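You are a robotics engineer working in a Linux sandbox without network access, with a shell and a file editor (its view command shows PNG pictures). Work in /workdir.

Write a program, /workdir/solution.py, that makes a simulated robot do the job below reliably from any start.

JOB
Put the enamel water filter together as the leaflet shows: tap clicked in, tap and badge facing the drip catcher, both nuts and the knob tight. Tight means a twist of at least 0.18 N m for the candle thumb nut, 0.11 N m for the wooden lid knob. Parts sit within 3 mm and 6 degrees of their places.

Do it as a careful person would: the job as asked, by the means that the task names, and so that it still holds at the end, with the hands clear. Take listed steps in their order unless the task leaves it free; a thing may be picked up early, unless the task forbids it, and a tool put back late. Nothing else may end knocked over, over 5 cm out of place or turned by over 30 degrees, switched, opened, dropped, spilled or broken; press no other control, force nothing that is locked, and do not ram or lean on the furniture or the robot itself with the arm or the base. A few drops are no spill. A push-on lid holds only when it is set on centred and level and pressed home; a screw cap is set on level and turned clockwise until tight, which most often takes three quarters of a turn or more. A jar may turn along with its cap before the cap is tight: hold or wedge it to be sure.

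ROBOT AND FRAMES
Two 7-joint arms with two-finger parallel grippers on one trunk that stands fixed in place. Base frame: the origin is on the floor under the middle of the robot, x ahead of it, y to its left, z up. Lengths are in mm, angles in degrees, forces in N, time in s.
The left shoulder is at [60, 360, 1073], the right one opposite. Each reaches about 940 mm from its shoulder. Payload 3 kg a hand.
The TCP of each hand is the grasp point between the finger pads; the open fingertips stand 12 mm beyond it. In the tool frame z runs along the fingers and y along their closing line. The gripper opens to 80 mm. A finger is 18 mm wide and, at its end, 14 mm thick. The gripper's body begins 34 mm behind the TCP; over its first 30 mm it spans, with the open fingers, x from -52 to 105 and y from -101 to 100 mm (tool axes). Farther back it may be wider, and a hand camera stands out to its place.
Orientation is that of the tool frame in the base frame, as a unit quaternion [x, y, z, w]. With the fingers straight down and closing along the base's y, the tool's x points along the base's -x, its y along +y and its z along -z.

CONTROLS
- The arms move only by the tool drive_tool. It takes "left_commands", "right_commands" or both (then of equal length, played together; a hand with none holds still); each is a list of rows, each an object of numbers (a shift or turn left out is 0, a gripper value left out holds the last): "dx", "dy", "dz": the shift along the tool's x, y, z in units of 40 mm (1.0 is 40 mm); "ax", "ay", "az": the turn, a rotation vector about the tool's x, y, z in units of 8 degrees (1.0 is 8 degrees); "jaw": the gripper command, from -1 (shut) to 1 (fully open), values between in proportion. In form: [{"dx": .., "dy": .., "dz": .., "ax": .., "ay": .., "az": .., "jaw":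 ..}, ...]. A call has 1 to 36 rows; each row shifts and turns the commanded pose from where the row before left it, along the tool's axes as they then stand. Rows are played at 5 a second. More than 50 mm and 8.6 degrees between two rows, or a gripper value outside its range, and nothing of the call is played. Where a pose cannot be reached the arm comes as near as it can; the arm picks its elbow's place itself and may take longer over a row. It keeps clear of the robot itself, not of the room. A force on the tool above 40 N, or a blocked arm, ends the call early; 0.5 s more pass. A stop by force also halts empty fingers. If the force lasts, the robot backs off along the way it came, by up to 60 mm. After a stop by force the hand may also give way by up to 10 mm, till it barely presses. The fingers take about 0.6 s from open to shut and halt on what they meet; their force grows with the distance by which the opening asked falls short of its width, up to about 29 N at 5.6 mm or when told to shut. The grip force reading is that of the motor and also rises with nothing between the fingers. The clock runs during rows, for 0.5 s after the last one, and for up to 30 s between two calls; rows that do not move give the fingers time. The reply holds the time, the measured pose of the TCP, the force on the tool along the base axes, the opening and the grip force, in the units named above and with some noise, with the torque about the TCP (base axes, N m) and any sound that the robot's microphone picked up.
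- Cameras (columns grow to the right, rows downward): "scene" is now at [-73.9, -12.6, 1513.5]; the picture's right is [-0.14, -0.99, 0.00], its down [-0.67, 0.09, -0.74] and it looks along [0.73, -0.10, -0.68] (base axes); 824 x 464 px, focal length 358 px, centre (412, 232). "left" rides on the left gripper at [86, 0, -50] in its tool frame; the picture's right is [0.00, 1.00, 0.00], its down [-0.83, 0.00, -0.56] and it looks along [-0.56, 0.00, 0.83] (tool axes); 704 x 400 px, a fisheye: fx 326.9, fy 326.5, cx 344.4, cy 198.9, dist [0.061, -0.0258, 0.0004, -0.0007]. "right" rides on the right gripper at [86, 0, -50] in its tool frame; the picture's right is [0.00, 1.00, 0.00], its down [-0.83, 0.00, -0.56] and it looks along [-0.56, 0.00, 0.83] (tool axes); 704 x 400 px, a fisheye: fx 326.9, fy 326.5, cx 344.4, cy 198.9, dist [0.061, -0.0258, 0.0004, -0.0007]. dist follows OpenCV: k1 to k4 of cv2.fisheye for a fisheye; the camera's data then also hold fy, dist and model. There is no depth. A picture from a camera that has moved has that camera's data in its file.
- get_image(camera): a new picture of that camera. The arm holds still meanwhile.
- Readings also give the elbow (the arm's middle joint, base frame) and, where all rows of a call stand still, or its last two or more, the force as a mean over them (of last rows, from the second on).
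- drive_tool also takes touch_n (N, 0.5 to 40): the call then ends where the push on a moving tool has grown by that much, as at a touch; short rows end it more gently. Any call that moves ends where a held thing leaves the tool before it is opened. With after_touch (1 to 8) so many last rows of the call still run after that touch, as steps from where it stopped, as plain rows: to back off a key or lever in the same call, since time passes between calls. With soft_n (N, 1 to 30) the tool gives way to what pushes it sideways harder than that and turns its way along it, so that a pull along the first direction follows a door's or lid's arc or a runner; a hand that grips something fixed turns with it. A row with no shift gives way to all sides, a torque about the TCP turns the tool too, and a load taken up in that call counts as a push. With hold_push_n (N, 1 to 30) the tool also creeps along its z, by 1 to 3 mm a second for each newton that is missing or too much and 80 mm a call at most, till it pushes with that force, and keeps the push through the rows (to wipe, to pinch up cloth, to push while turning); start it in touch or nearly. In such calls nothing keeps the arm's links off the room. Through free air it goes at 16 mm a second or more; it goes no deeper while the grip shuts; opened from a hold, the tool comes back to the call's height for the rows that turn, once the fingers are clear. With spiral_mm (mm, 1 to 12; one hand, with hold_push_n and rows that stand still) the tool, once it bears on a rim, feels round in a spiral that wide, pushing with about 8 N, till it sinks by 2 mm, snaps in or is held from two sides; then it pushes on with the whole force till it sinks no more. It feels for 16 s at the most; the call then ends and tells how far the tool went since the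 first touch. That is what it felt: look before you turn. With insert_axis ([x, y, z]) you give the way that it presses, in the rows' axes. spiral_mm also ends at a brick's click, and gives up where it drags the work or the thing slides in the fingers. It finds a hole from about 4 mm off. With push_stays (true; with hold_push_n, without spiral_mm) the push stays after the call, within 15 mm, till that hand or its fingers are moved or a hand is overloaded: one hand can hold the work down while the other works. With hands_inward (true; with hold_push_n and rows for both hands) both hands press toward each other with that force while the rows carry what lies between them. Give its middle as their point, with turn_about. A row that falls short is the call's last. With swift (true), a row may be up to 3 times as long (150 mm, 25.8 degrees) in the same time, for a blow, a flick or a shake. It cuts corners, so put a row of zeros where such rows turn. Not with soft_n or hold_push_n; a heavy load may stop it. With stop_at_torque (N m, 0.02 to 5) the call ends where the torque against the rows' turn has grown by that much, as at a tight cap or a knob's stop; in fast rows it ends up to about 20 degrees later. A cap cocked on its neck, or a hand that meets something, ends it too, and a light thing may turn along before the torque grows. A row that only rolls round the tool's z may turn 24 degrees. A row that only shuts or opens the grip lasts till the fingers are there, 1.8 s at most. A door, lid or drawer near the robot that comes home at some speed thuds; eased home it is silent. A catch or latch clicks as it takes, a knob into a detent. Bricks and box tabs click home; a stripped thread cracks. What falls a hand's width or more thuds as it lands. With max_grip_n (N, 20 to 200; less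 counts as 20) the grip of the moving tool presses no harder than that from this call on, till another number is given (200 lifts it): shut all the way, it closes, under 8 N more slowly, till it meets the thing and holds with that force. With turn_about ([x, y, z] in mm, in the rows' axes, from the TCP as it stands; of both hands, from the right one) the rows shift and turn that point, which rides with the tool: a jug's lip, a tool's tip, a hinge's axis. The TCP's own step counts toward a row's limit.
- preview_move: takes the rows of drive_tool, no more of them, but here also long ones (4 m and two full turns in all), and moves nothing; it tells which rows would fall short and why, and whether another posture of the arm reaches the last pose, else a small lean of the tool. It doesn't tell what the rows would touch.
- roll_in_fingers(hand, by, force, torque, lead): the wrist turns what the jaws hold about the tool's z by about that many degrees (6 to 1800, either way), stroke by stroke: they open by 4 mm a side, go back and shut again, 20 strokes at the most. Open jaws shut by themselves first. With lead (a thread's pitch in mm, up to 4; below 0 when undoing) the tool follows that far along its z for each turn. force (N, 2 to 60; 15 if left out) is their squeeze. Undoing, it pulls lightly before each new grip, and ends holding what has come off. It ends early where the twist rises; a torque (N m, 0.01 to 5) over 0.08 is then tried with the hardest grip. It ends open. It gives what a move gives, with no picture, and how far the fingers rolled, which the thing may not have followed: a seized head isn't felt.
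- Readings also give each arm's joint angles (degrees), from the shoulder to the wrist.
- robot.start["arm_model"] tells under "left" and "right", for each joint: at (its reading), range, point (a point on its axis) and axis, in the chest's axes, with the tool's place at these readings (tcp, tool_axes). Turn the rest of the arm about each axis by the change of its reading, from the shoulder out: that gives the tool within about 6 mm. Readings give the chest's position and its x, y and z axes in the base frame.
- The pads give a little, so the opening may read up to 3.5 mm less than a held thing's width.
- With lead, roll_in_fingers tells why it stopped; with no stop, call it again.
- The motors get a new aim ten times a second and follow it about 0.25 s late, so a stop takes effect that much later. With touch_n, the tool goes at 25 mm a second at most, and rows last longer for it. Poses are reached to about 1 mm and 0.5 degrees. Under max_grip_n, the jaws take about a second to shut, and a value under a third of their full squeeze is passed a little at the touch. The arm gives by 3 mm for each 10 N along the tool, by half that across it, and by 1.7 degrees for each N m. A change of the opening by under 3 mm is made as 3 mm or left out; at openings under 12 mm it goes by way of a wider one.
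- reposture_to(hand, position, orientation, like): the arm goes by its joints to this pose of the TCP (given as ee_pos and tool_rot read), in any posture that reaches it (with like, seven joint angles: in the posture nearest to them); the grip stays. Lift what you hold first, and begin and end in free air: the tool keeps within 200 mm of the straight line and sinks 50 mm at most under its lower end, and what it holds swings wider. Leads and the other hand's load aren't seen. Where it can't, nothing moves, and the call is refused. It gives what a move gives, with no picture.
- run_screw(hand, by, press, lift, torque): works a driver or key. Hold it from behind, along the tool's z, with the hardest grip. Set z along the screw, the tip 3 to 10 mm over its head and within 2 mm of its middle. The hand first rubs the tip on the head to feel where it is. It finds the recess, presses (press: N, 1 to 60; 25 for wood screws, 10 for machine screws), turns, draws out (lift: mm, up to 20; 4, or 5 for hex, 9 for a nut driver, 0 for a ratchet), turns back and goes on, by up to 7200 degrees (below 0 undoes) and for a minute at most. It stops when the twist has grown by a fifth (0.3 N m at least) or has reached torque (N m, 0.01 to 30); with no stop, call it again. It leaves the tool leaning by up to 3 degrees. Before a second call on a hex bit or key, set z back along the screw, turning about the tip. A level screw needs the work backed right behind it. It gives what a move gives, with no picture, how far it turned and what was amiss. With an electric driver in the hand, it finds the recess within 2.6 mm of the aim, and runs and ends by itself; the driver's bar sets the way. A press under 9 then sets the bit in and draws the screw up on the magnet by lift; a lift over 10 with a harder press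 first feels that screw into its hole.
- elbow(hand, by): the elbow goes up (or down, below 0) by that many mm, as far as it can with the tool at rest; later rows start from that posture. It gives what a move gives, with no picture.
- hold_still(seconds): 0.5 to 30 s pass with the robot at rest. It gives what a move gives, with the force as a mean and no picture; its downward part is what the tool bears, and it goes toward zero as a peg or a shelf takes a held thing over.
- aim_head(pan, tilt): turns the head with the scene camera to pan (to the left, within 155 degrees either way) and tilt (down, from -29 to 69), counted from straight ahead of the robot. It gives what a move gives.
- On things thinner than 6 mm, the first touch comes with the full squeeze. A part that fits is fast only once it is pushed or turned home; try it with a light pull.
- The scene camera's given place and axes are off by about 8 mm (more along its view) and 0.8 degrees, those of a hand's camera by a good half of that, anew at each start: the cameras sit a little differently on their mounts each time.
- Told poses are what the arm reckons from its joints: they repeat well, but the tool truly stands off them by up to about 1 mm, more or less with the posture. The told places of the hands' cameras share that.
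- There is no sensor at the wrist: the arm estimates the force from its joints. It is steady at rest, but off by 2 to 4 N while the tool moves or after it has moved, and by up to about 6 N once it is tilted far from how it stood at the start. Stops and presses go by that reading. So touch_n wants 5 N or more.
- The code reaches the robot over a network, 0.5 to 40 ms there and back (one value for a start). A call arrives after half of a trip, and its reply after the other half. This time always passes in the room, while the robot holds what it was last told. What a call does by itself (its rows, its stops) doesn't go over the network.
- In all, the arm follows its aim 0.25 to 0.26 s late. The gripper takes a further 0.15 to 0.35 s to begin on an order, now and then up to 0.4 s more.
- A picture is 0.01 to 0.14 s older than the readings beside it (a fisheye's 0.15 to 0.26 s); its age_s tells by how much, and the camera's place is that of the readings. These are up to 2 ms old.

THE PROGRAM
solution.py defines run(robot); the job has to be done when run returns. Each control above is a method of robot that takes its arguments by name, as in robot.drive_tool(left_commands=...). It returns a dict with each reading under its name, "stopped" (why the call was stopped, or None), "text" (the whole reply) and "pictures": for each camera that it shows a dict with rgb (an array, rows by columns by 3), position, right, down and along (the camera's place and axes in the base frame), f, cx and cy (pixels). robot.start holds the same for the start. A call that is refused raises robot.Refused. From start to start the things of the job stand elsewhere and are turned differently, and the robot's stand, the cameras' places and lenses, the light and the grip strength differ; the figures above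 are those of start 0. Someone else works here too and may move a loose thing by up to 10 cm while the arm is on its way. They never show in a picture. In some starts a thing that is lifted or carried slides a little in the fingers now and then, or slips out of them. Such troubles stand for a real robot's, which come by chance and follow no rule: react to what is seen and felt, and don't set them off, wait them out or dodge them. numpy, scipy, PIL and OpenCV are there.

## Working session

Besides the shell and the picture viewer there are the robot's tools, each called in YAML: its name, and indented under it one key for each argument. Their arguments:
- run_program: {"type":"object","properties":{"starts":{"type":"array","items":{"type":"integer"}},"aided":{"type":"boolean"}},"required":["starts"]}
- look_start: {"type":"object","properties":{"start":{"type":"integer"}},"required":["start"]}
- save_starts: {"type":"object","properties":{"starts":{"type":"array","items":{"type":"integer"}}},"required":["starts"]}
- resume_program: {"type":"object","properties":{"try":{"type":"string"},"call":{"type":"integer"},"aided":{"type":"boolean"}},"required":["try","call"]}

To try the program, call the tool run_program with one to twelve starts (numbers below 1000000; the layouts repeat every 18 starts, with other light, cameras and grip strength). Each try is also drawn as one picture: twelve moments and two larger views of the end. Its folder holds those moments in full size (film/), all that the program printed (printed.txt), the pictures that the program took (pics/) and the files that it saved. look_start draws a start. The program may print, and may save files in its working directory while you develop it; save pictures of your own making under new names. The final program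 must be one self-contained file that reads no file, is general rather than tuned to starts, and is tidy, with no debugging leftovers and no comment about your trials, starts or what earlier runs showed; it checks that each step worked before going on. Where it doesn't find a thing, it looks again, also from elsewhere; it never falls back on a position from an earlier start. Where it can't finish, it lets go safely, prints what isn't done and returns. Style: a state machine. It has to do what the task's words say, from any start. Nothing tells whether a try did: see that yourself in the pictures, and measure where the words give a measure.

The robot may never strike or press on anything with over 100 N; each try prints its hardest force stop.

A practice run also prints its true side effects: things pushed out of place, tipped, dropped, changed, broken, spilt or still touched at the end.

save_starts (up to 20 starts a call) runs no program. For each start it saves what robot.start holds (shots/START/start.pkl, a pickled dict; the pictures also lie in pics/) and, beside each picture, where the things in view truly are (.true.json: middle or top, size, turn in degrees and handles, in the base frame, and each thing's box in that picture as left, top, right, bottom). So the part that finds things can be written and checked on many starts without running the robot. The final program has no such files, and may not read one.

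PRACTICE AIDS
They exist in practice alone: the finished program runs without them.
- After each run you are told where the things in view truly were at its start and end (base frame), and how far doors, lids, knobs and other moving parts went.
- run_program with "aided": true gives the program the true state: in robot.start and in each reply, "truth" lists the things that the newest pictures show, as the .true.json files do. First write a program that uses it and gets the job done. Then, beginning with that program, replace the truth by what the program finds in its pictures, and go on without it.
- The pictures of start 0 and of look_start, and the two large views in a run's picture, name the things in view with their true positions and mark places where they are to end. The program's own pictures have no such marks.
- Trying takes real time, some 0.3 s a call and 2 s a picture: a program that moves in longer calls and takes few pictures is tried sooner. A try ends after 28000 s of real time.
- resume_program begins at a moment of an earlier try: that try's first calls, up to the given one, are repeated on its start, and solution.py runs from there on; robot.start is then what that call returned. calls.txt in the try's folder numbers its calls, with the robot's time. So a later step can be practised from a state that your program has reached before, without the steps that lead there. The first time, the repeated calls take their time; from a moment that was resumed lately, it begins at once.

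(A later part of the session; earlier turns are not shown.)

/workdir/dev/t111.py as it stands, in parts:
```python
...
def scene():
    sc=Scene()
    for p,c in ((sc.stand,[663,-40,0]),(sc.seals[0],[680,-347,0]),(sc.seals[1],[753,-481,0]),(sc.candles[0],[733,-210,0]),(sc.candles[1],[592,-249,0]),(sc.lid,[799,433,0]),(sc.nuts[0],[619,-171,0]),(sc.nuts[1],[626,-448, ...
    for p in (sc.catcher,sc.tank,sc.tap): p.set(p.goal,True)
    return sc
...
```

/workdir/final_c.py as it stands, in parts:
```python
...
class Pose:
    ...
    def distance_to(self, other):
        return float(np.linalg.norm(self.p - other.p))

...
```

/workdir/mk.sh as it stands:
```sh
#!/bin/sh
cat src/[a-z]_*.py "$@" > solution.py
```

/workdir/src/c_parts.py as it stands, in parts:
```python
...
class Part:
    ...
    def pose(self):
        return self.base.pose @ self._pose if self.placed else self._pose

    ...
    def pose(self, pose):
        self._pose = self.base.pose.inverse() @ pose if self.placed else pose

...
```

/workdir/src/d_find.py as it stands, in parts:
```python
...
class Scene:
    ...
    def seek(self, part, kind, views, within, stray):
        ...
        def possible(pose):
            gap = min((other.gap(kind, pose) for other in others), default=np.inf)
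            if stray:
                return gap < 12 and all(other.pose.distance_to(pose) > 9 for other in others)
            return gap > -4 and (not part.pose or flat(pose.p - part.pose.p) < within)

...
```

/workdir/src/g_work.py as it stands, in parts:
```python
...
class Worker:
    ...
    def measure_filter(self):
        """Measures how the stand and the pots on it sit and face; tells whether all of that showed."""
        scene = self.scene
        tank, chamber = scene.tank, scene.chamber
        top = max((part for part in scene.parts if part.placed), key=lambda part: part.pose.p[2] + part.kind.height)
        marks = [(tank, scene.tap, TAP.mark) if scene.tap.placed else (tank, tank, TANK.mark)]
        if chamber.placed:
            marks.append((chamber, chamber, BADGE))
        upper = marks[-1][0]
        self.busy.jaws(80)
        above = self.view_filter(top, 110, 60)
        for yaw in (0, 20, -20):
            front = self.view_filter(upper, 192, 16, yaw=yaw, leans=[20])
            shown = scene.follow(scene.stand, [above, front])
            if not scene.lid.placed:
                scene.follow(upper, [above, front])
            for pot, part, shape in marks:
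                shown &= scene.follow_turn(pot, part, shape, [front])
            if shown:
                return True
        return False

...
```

```bash
cd /workdir && for s in 7025 7026 7027; do echo "## $s"; grep -E '!!|STOP|heard|search|stock missing' runs/091_start$s/log.txt | grep -v 'missing \[\]' | cut -c1-150 | head -14; done; sed -n '/^ 15[0-9]/,/^ 19[0-9]/p' runs/091_start7024/log.txt | cut -c1-160; tail -n 32 runs/091_start7024/calls.txt | cut -c1-200 | tail -12
```

```text
## 7025
 175  324 !! DROP tank at [723. 107. 832.] off 108
 177  333 !! place_tank: the tank is no longer in the fingers
 207  373   stock missing ['tank']
 208  373 !! tilted [('mel tank', [684, 249, 816], 90)]
 237  417   stock missing ['tank']
 238  417 !! tilted [('mel tank', [684, 249, 816], 90)]
 269  461   stock missing ['tank']
 270  461 !! tilted [('mel tank', [684, 249, 816], 90)]
 275  474     search tank False   [723.9 106.7 730. ] tilt 0.0 err [  39.9 -142.3  -26. ] yaw 96.2 tilt 90
 275  474     search lid False   [800.4 548.9 730. ] tilt 0.0 err [-0.6 -0.1  0.5]
 275  474     search tank False   [723.9 106.7 730. ] tilt 0.0 err [  39.9 -142.3  -26. ] yaw 96.2 tilt 90
 278  476     search tank False   [723.9 106.7 730. ] tilt 0.0 err [  39.9 -142.3  -26. ] yaw 96.2 tilt 90
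 278  476     search tank False   [723.9 106.7 730. ] tilt 0.0 err [  39.9 -142.3  -26. ] yaw 96.2 tilt 90
 281  479     search tank False   [723.9 106.7 730. ] tilt 0.0 err [  39.9 -142.3  -26. ] yaw 96.2 tilt 90
## 7026
 118  207     search tank False   [864.6 209.5 730. ] tilt 0.0 err [ -7.4 -67.5   0. ] yaw -0.4
 118  207     search tank False   [864.6 209.5 730. ] tilt 0.0 err [ -7.4 -67.5   0. ] yaw -0.4
 122  210     search tank True   [873.1 274.8 730. ] tilt 0.0 err [ 1.1 -2.2  0. ] yaw -0.4
 179  287 !! DROP top chamber at [ 738. -117.  944.] off 86
 180  294 !! still held
 181  296 !! place_chamber: the right hand stopped on its way: it fell short
 182  299     STOP stopped in row 13 (right hand): the held thing left the tool; the commanded pose is now the measured one
 183  301 !! recover: the top chamber is no longer in the fingers
 214  342     search top chamber True  stray [ 676.5 -456.1  738.2] tilt 6.3 err [-0.6 -0.6 -0.2] yaw 4.0 tilt 6
 215  342 !! tilted [(' chamber', [676, -462, 798], 6), ('r candle', [544, -514, 751], 90), ('humb nut', [693, -392, 738], 5)]
 233  373     search thumb nut False   [ 693.1 -393.   730. ] tilt 0.0 err [ 0.1 -1.  -1. ] tilt 5
 233  373     search candle seal False   [ 653.4 -296.8  730. ] tilt 0.0 err [ 0.4 -0.8  0. ]
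 327  532 !! The water filter is put together.
## 7027
 121  231 !! DROP tank at [758. 168. 832.] off 155
 123  239 !! place_tank: the tank is no longer in the fingers
 153  280     search tank True  stray [747.  154.6 776.3] tilt 33.4 err [-0.1  0.1  0.4] yaw -9.7 tilt 33
 154  280 !! tilted [('mel tank', [757, 186, 826], 33)]
 292  472 !! DROP lid at [ 757.  122. 1055.] off 112
 294  483     heard: thud
 295  485 !! place_lid: the lid is no longer in the fingers
 317  513   stock missing ['lid']
 318  513 !! tilted [('amel lid', [845, 261, 754], 154)]
 343  546   stock missing ['lid']
 344  546 !! tilted [('amel lid', [845, 261, 754], 154)]
 368  576     search lid True  stray [703.6  27.1 786.7] tilt 5.6 err [-140.6 -236.2   58.1] tilt 154
 369  576 !! tilted [('amel lid', [845, 261, 754], 154)]
 391  610     STOP stopped in row 5 (right hand): the held thing left the tool; the commanded pose is now the measured one
 150  264     see top chamber 97/114 [ 874.3 -346.9  729.9]  err [-0.7 -0.9 -0.1] yaw 0.3
 158  272     hold top chamber True 100/119 [ 0.7 -0.4 -0.4] [ 1.8 -0.2  0.2] err [-1.1 -0.8  0.8] yaw 0.3 tilt 2
 158  272    route 806,-395,865 746,-392,1044 730,-190,1044 730,-190,1029
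 158  272 !! DROP top chamber at [ 706. -111.  945.] off 0
 160  282 !! place_chamber: the top chamber is no longer in the fingers
 160  282 == recover
 160  282 == take_stock
 187  316     see top chamber 184/211 [ 707.6 -110.3  906. ] tilt 0.1 err [ 0.6 -1.4  0. ] yaw 2.3
 187  316   stock missing []
 189  318 !! take_stock: there is no free way for the right hand
 189  318 == recover
 189  318 == take_stock
 215  350     see top chamber 181/212 [ 707.7 -110.5  905.8] tilt 0.0 err [ 0.7 -1.5 -0.2] yaw 2.3
 215  350   stock missing []
 217  352 !! take_stock: there is no free way for the right hand
 217  352 == recover
 217  352 == take_stock
 243  383     see top chamber 183/212 [ 707.4 -110.3  905.8] tilt 0.1 err [ 0.4 -1.4 -0.2] yaw 2.3
 243  383   stock missing []
 245  386 !! take_stock: there is no free way for the right hand
 245  386 == recover
 245  386 == take_stock
 272  418     see top chamber 181/211 [ 707.2 -110.2  905.9] tilt 0.1 err [ 0.2 -1.3 -0.1] yaw 2.3
 272  418   stock missing []
 274  420 !! take_stock: there is no free way for the right hand
 274  420 == recover
 274  420 == take_stock
 300  452     see top chamber 184/212 [ 707.3 -110.3  905.8] tilt 0.0 err [ 0.3 -1.4 -0.2] yaw 2.3
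 300  452   stock missing []
 302  454 !! take_stock: there is no free way for the right hand
 302  454 == recover
 302  454 == take_stock
 328  486     see top chamber 178/212 [ 707.8 -110.1  905.9] tilt 0.2 err [ 0.8 -1.3 -0.1] yaw 2.3
 328  486   stock missing []
 330  488 !! take_stock: there is no free way for the right hand
 331  491 !! Not done: top chamber, lid, filter candle, filter candle, lid knob, thumb nut, thumb nut, candle seal, candle seal, tap
 331  491 end; cpu 50 s
320 478.0 s drive_tool
321 479.0 s hold_still
322 479.0 s get_image
323 481.6 s drive_tool
324 482.6 s hold_still
325 482.6 s get_image
326 485.1 s drive_tool
327 486.1 s hold_still
328 486.1 s get_image
329 487.1 s get_image
330 488.2 s drive_tool
331 490.9 s drive_tool
```

View /workdir/runs/091_start7022/film.png

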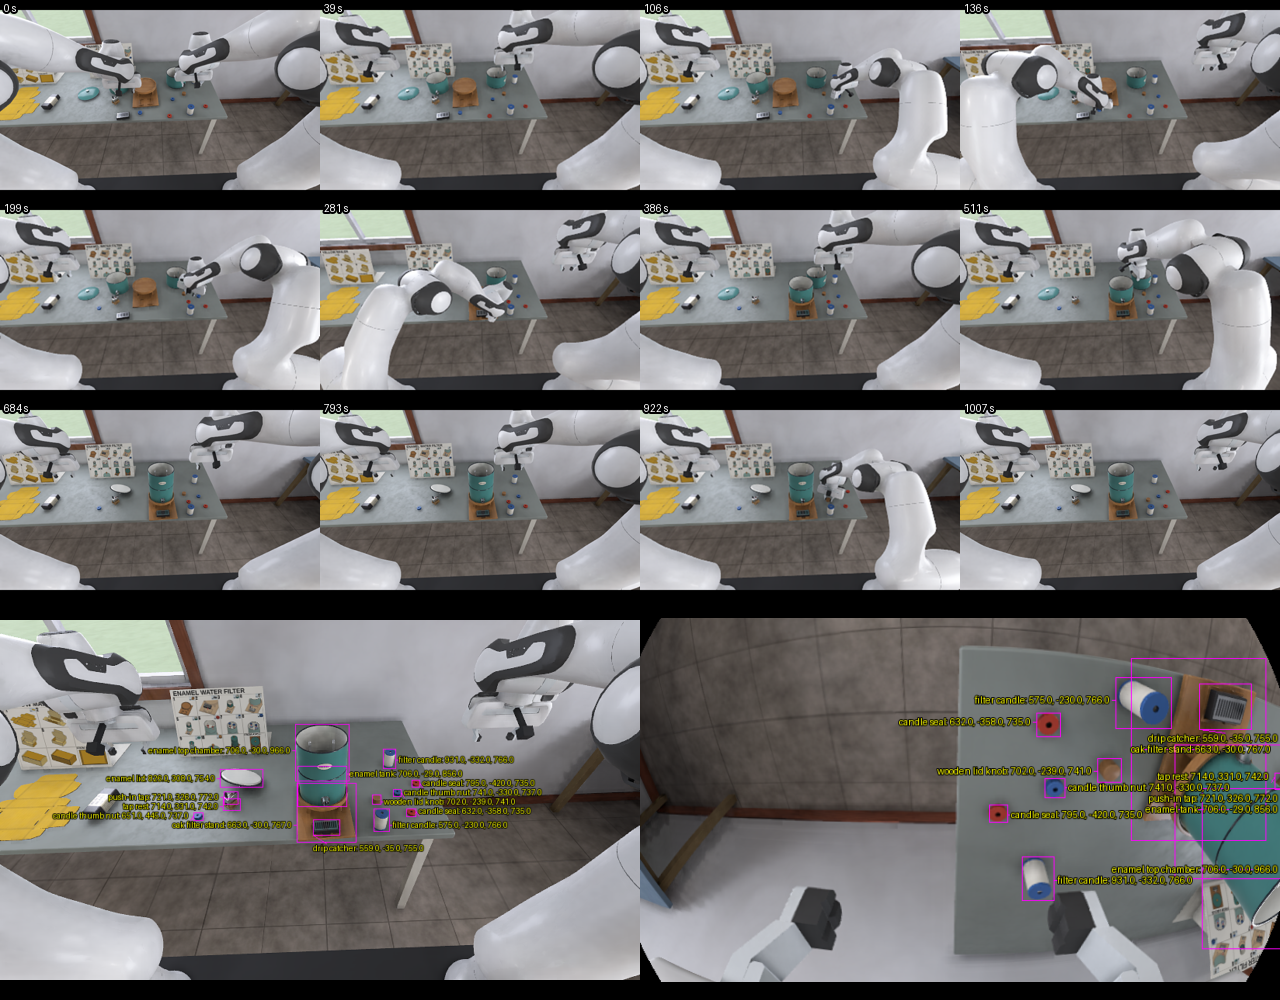

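```bash
cd /workdir && for d in runs/0[5-9][0-9]_*; do if [ -f $d/log.txt ]; then if ! grep -q DROP $d/log.txt; then grep -E 'no longer in' $d/log.txt | sed "s|^|$(basename $d) |"; fi; else grep -E 'no longer in' $d/printed.txt | sed "s|^|$(basename $d) U |"; fi; done 2>/dev/null | cut -c1-110 | awk '{k=$1; sub(/^[0-9]+_/,"",k); $1=k; print}' | sort -u | head -60; ls runs | wc -l
```

```text
start101 915 1527 !! place_lid: the lid is no longer in the fingers
start1013 417 714 !! place_candles: the filter candle is no longer in the fingers
start1013 U place_stand: the filter candle is no longer in the fingers
start1015 U place_candles: the filter candle is no longer in the fingers
start1016 U place_lid: the lid is no longer in the fingers
start1017 U place_lid: the lid is no longer in the fingers
start102 471 776 !! place_candles: the filter candle is no longer in the fingers
start105 233 406 !! place_tank: the tank is no longer in the fingers
start105 611 978 !! place_candles: the filter candle is no longer in the fingers
start111 792 1310 !! place_lid: the lid is no longer in the fingers
start126 1044 1678 !! fit_knob: the lid knob is no longer in the fingers
start126 988 1612 !! fit_knob: the lid knob is no longer in the fingers
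start131 183 323 !! place_tank: the tank is no longer in the fingers
start135 909 1483 !! fit_knob: the lid knob is no longer in the fingers
start2013 1071 1765 !! fit_knob: the lid knob is no longer in the fingers
start2021 136 262 !! place_catcher: the drip catcher is no longer in the fingers
start2021 161 317 !! place_tank: the tank is no longer in the fingers
start2021 511 837 !! place_candles: the filter candle is no longer in the fingers
start3007 U fit_knob: the lid knob is no longer in the fingers
start3007 U recover: the lid knob is no longer in the fingers
start3008 U place_candles: the filter candle is no longer in the fingers
start3011 U place_seals: the candle seal is no longer in the fingers
start3017 U place_catcher: the drip catcher is no longer in the fingers
start4004 1216 1907 !! place_lid: the lid is no longer in the fingers
start4009 166 296 !! place_catcher: the drip catcher is no longer in the fingers
start5000 U fit_knob: the lid knob is no longer in the fingers
start5006 U place_lid: the lid is no longer in the fingers
start5007 U place_chamber: the top chamber is no longer in the fingers
start5010 U place_tank: the tank is no longer in the fingers
start7023 62 124 !! place_catcher: the drip catcher is no longer in the fingers
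start74 166 290 !! place_tank: the tank is no longer in the fingers
start92 945 1548 !! place_lid: the lid is no longer in the fingers
260
```

```bash
cd /workdir && for d in runs/0[5-9][0-9]_*; do if [ -f $d/log.txt ] && ! grep -q DROP $d/log.txt; then grep -B4 -E 'no longer in' $d/log.txt | grep -E 'route|STOP|no longer|thud|hold' | sed -e 's/(.*hand): the held.*//' -e 's/err.*//' -e 's/is no longer.*//' -e 's/^ *[0-9]* *//' | tr -s ' ' | tr '\n' '|' | sed "s|^|$(basename $d) |" | cut -c1-330; grep -q 'no longer in' $d/log.txt && echo; fi; done 2>/dev/null | grep . | sort -t_ -k2 -u | head -30
```

```text
054_start101 1527 STOP stopped in row 5 |1527 !! place_lid: the lid |
072_start1013 712 route 794,-383,833 794,-253,833 794,-253,1121 710,-40,1121 710,-40,1106|714 STOP stopped in row 6 |714 !! place_candles: the filter candle |
057_start102 776 STOP stopped in row 4 |776 !! place_candles: the filter candle |
056_start105 405 hold tank True 63/74 [-0.3 0.1 -0.7] [-0.9 -0. -0.5] |406 STOP stopped in row 5 |406 !! place_tank: the tank |978 STOP stopped in row 4 |978 !! place_candles: the filter candle |
056_start111 1310 STOP stopped in row 5 |1310 !! place_lid: the lid |
057_start126 1612 heard: thud|1612 STOP stopped in row 16 |1612 !! fit_knob: the lid knob |1678 STOP stopped in row 5 |1678 !! fit_knob: the lid knob |
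057_start131 320 hold tank True 69/75 [ 1.2 0. -0.6] [1.5 0.1 0.6] |323 heard: thud|323 STOP stopped in row 11 |323 !! place_tank: the tank |
057_start135 1483 heard: thud|1483 STOP stopped in row 23 |1483 !! fit_knob: the lid knob |
063_start2013 1762 route 832,-327,781 801,-241,781 801,-241,1112 708,15,1112 708,15,1097|1765 heard: thud|1765 STOP stopped in row 14 |1765 !! fit_knob: the lid knob |
063_start2021 258 route 579,260,790 579,260,804 540,141,804 556,22,804 556,22,804|262 STOP stopped in row 16 |262 !! place_catcher: the drip catcher |835 route 627,-153,832 627,-153,1120 707,35,1120 707,35,1105|837 STOP stopped in row 4 |837 !! place_candles: the filter candle |
072_start2021 315 hold tank True 73/79 [-0. -0.2 -0.7] [ 0.7 -0.1 -0.4] |315 route 718,309,864 666,279,864 666,279,932 622,-6,932 622,-6,917|317 STOP stopped in row 5 |317 !! place_tank: the tank |
079_start4004 1905 route 795,502,805 795,202,805 795,202,1094 708,-48,1094 708,-48,1079|1907 STOP stopped in row 7 |1907 !! place_lid: the lid |
080_start4009 296 STOP stopped in row 5 |296 !! place_catcher: the drip catcher |
091_start7023 124 STOP stopped in row 5 |124 !! place_catcher: the drip catcher |
051_start74 290 STOP stopped in row 5 |290 !! place_tank: the tank |
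054_start92 1548 heard: thud|1548 STOP stopped in row 6 |1548 !! place_lid: the lid |
```

```bash
cd /workdir && cat > /tmp/e2.py <<'E'
import sys; sys.path.insert(0,'/workdir/dev'); from sub import sub
sub('src/g_work.py','''        top = max((part for part in scene.parts if part.placed), key=lambda part: part.pose.p[2] + part.kind.height)''',
'''        top = max(scene.parts, key=lambda part: part.pose.p[2] + part.kind.height)''')
sub('src/d_find.py','''                return gap < 12 and all(other.pose.distance_to(pose) > 9 for other in others)''',
'''                return gap < 12 and all(other.pose.distance_to(pose) > min(kind.radius, other.kind.radius) / 2
                                        for other in others)''')
E
python3 /tmp/e2.py; ./mk.sh dev/debug.py dev/x22.py; python3 -c "import solution"; cd dev; python3 t115.py | cut -c1-120 | awk 'NR%2==0'
```

```text
090_start7005 tank 8 True 1.5s  403 426 [0.25 1.03 0.32] tilt 0/0 z 864.0
090_start7006 tank 8 True 1.5s  319 342 [ 0.59  0.37 -0.32] tilt 36/35 z 828.0
087 top chamber 8 True 1.4s  447 499 [0.75 0.46 0.99] tilt 4/4 z 796.0
090_start7003 top chamber 8 True 1.5s  438 454 [ 0.57 -0.46  1.08] tilt 7/6 z 798.0
081_start4007 drip catcher 8 True 1.3s  306 464 [ 0.05 -0.15  0.47] tilt 0/0 z 762.0
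081_start4010 drip catcher 8 True 1.5s  319 433 [ 0.32 -0.12 -0.79] tilt 1/0 z 762.0
081_start4010 drip catcher 8 True 1.4s  320 453 [ 0.05  0.36 -0.12] tilt 0/0 z 762.0
082_start4007 drip catcher 8 False 1.5s  81 429 [-30.  80. -21.] tilt 0/0 z 762.0
082_start4010 drip catcher 8 True 1.4s  314 454 [-0.33 -0.16 -0.55] tilt 1/0 z 762.0
090_start7002 drip catcher 8 True 1.6s  381 434 [0.17 0.18 1.83] tilt 9/9 z 761.0
090_start7008 lid knob 8 False 2.6s  0 240 [-30.  80.  -5.] tilt 0/23 z 746.0
090_start7009 filter candle 8 True 2.2s  234 257 [-113.77  229.94   13.75] tilt 0/0 z 766.0
```

run_program:
  starts: [7024,7005]
  aided: true

```text
start 7024: the program ran to its end; ended at 495 s after 315 calls; force stops 0; side effects: none; picture: runs/092_start7024/film.png
truly, at the start (base frame, mm): oak filter stand middle [776.0, -110.0, 767.0], turned -90.0 degrees; drip catcher middle [625.0, 61.0, 741.0], turned 67.0 degrees; enamel tank middle [876.0, 120.0, 790.0], turned -103.0 degrees; enamel top chamber middle [875.0, -346.0, 790.0], turned -160.0 degrees; candle seal middle [596.0, -253.0, 735.0], turned 95.0 degrees; filter candle middle [655.0, -370.0, 766.0], turned -133.0 degrees; candle seal middle [841.0, -493.0, 735.0], turned -144.0 degrees; filter candle middle [691.0, -502.0, 766.0], turned 140.0 degrees; enamel lid middle [722.0, 355.0, 755.0], turned -79.0 degrees; push-in tap middle [607.0, 177.0, 772.0], turned -112.0 degrees; candle thumb nut middle [591.0, -189.0, 737.0], turned 30.0 degrees; candle thumb nut middle [573.0, -468.0, 737.0], turned -126.0 degrees; wooden lid knob middle [613.0, -611.0, 741.0], turned -79.0 degrees; tap rest middle [600.0, 180.0, 742.0], turned -112.0 degrees
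truly, at the end (base frame, mm): oak filter stand middle [664.0, -111.0, 767.0], turned -90.0 degrees; drip catcher middle [560.0, -111.0, 755.0], turned 90.0 degrees; enamel tank middle [706.0, -112.0, 856.0], turned -89.0 degrees; enamel top chamber middle [706.0, -111.0, 966.0], turned -88.0 degrees; candle seal middle [596.0, -253.0, 735.0], turned 95.0 degrees; filter candle middle [655.0, -370.0, 766.0], turned -133.0 degrees; candle seal middle [841.0, -493.0, 735.0], turned -144.0 degrees; filter candle middle [691.0, -502.0, 766.0], turned 140.0 degrees; enamel lid middle [705.0, -111.0, 1044.0], turned -167.0 degrees; push-in tap middle [607.0, 177.0, 772.0], turned -112.0 degrees; candle thumb nut middle [723.0, -292.0, 737.0], turned -104.0 degrees; candle thumb nut middle [573.0, -468.0, 737.0], turned -126.0 degrees; wooden lid knob middle [613.0, -611.0, 741.0], turned -79.0 degrees; bean packet middle [728.0, 640.0, 750.0], turned -6.0 degrees
truly, parts that move: yellow mailer right inner wall turns from 90 (shut) to 0 (open) degrees: 0 at the start, 0 to 0 on the way, 0 at the end
165 place_chamber: the top chamber is no longer in the fingers
259 place_lid: the lid is no longer in the fingers
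315 The water filter is put together.

start 7005: the program ran to its end; ended at 602 s after 381 calls; force stops 0; side effects: none; picture: runs/092_start7005/film.png
truly, at the start (base frame, mm): oak filter stand middle [749.0, -21.0, 767.0], turned -86.0 degrees; drip catcher middle [644.0, 161.0, 741.0], turned -108.0 degrees; enamel tank middle [867.0, 218.0, 790.0], turned -79.0 degrees; enamel top chamber middle [886.0, -240.0, 790.0], turned -1.0 degrees; candle seal middle [680.0, -347.0, 735.0], turned 58.0 degrees; filter candle middle [733.0, -210.0, 766.0], turned -129.0 degrees; candle seal middle [753.0, -481.0, 735.0], turned 164.0 degrees; filter candle middle [592.0, -249.0, 766.0], turned 36.0 degrees; enamel lid middle [799.0, 433.0, 755.0], turned 178.0 degrees; push-in tap middle [682.0, 292.0, 772.0], turned -95.0 degrees; candle thumb nut middle [619.0, -171.0, 737.0], turned -117.0 degrees; candle thumb nut middle [626.0, -448.0, 737.0], turned 77.0 degrees; wooden lid knob middle [755.0, -311.0, 741.0], turned 12.0 degrees; tap rest middle [674.0, 293.0, 742.0], turned -95.0 degrees
truly, at the end (base frame, mm): oak filter stand middle [664.0, -18.0, 767.0], turned -89.0 degrees; drip catcher middle [560.0, -19.0, 755.0], turned 91.0 degrees; enamel tank middle [706.0, -19.0, 856.0], turned -91.0 degrees; enamel top chamber middle [706.0, -19.0, 966.0], turned -88.0 degrees; candle seal middle [680.0, -347.0, 735.0], turned 58.0 degrees; filter candle middle [794.0, -403.0, 766.0], turned -71.0 degrees; candle seal middle [753.0, -481.0, 735.0], turned 164.0 degrees; filter candle middle [592.0, -249.0, 766.0], turned 36.0 degrees; enamel lid middle [706.0, -19.0, 1044.0], turned 136.0 degrees; push-in tap middle [682.0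, 292.0, 772.0], turned -95.0 degrees; candle thumb nut middle [668.0, -529.0, 737.0], turned -71.0 degrees; candle thumb nut middle [626.0, -448.0, 737.0], turned 77.0 degrees; wooden lid knob middle [755.0, -311.0, 741.0], turned 12.0 degrees; tap rest middle [674.0, 293.0, 742.0], turned -95.0 degrees; bean packet middle [728.0, 740.0, 750.0], turned -6.0 degrees
104 place_tank: the tank is no longer in the fingers
238 place_lid: the lid is no longer in the fingers
321 place_tank: no hand can take the tank to its place
381 The water filter is put together.
```

```bash
cd /workdir && grep -E '!!' runs/092_start7024/log.txt | cut -c1-150; sed -n '/^ 23[0-9]/,$p' runs/092_start7005/log.txt | cut -c1-160 | head -60
```

```text
 163  275 !! DROP top chamber at [ 706. -112.  945.] off 0
 165  284 !! place_chamber: the top chamber is no longer in the fingers
 193  318 !! tilted [(' chamber', [706, -112, 969], 3)]
 256  401 !! DROP lid at [ 706. -113. 1055.] off 1
 259  414 !! place_lid: the lid is no longer in the fingers
 315  495 !! The water filter is put together.
 231  373     see lid 29/36 [798.5 434.3 730.2]  err [-0.5  1.3  0.7]
 235  378    route 798,434,805 828,382,805 828,382,1095 706,-18,1095 706,-18,1080
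 235  378 !! DROP lid at [ 706.  -18. 1040.] off 1
 238  391 !! place_lid: the lid is no longer in the fingers
 238  391 == recover
 238  391 == take_stock
 260  419     see lid 62/85 [ 707.9  -15.9 1019.8] tilt 0.5 err [0.7 1.1 1.3]
 260  419   stock missing []
 268  427     see stand 216/244 [663.9 -18.  730.6]  err [-0.1  0.   0.6] yaw -0.5
 268  427     see top chamber 77/121 [705.6 -18.2 907.9]  err [-0.4  0.8  1.9] yaw -0.3
 268  427     turn tank True -1.2 43/62 err [-0.1 -0.   0. ] yaw -0.2
 268  427     turn top chamber True 1.6 40/40 err [-0.4  0.8  0. ] yaw -0.4
 268  427 == stand_up
 268  427 == place_stand
 268  427 == place_catcher
 268  427 == place_tank
 268  427   plan tank NONE
 268  427   plan tank NONE
 268  427   plan tank NONE
 268  427   plan filter candle 5.1 right [ 733. -210.  798.] yaw 90 lean 20 -> [ 794. -402.  798.] yaw 90 lean 20
 273  438     search filter candle True   [ 673.5 -231.5  730. ] tilt 0.0 err [0.5 1.5 0. ]
 273  438     see filter candle 69/70 [ 673.9 -232.   730.7]  err [0.9 1.  0.7]
 273  438   plan filter candle 2.9 right [ 674. -232.  798.] yaw 45 lean 0 -> [ 794. -402.  798.] yaw 90 lean 0
 278  444     see filter candle 79/80 [ 674.2 -232.2  730.6]  err [1.2 0.8 0.6]
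 282  452     see filter candle 77/81 [ 673.9 -231.8  730.9]  err [0.9 1.2 0.9]
 288  459    route 673,-231,833 673,-231,848 734,-398,848 793,-402,833
 291  464     hold filter candle True 65/69 [ 0.1 -0.2 -0.4] [-0.   0.1 -0.1] err [0.8 0.8 1. ]
 293  471    lowered to 0.9 above [ 794.5 -402.3  798.5] F [-1.  -1.   2.6] open 44.6
 297  476     see filter candle 80/80 [ 794.6 -402.2  730.6]  err [0.6 0.8 0.6]
 297  476   plan tank NONE
 297  476   plan tank NONE
 297  476   plan tank NONE
 297  476   plan thumb nut 4.3 right [ 620. -170.  746.] yaw 30 lean 0 -> [ 668. -528.  746.] yaw 75 lean 0
 302  484     see thumb nut 60/60 [ 619.8 -170.2  730.9]  err [0.8 0.8 0.9]
 306  492     see thumb nut 59/60 [ 619.7 -170.2  730.8]  err [0.7 0.8 0.8]
 312  500    route 619,-170,780 684,-282,780 684,-282,795 667,-528,795 667,-528,780
 315  506     hold thumb nut True 51/51 [-0.3 -0.1 -2. ] [ 0.   0.  -0.2] err [ 0.8 -0.2  1. ]
 317  514    lowered to 1.0 above [ 668.2 -528.7  745. ] F [-0.1 -0.3  2.2] open 28.1
 321  519     see thumb nut 59/60 [ 668.6 -528.3  731.1]  err [0.6 0.7 1.1]
 321  519   plan tank NONE
 321  519   plan tank NONE
 321  519   plan tank NONE
 321  519 !! place_tank: no hand can take the tank to its place
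 321  519 == recover
 321  519 == take_stock
 343  547     see lid 61/84 [ 708.2  -15.3 1020. ] tilt 0.8 err [0.8 1.7 1.5]
 343  547   stock missing []
 352  555     see stand 219/252 [664.2 -17.7 730.6]  err [0.2 0.3 0.6] yaw -0.5
 352  555     see top chamber 77/123 [705.4 -17.8 907.8]  err [-0.6  1.2  1.8] yaw -0.4
 352  555     turn tank True -0.9 43/62 err [0.2 0.2 0. ] yaw 0.1
 352  555     turn top chamber True 1.7 40/40 err [-0.6  1.2  0. ] yaw -0.3
 352  555 == stand_up
 352  555 == place_stand
 352  555 == place_catcher
 352  555 == place_tank
 352  555 == place_chamber
 352  555 == place_lid
 352  555   plan lid 1.9 right [ 708.  -15. 1060.] yaw 62 lean 10 -> [ 705.  -18. 1059.] yaw 92 lean 10
 356  562     see lid 50/61 [ 707.2  -16.7 1019.8] tilt 0.4 err [0.  0.3 1.3]
 364  575    route 706,-16,1094 706,-16,1094 705,-17,1094 705,-17,1080
```

```bash
cd /workdir && ./mk.sh && python3 dev/unused.py && awk 'length>120' solution.py | wc -l && python3 -c "import solution" && rm -rf src_bak_093 && cp -r src src_bak_093 && cp solution.py final_d.py
```

```text
[] 2221
0
```

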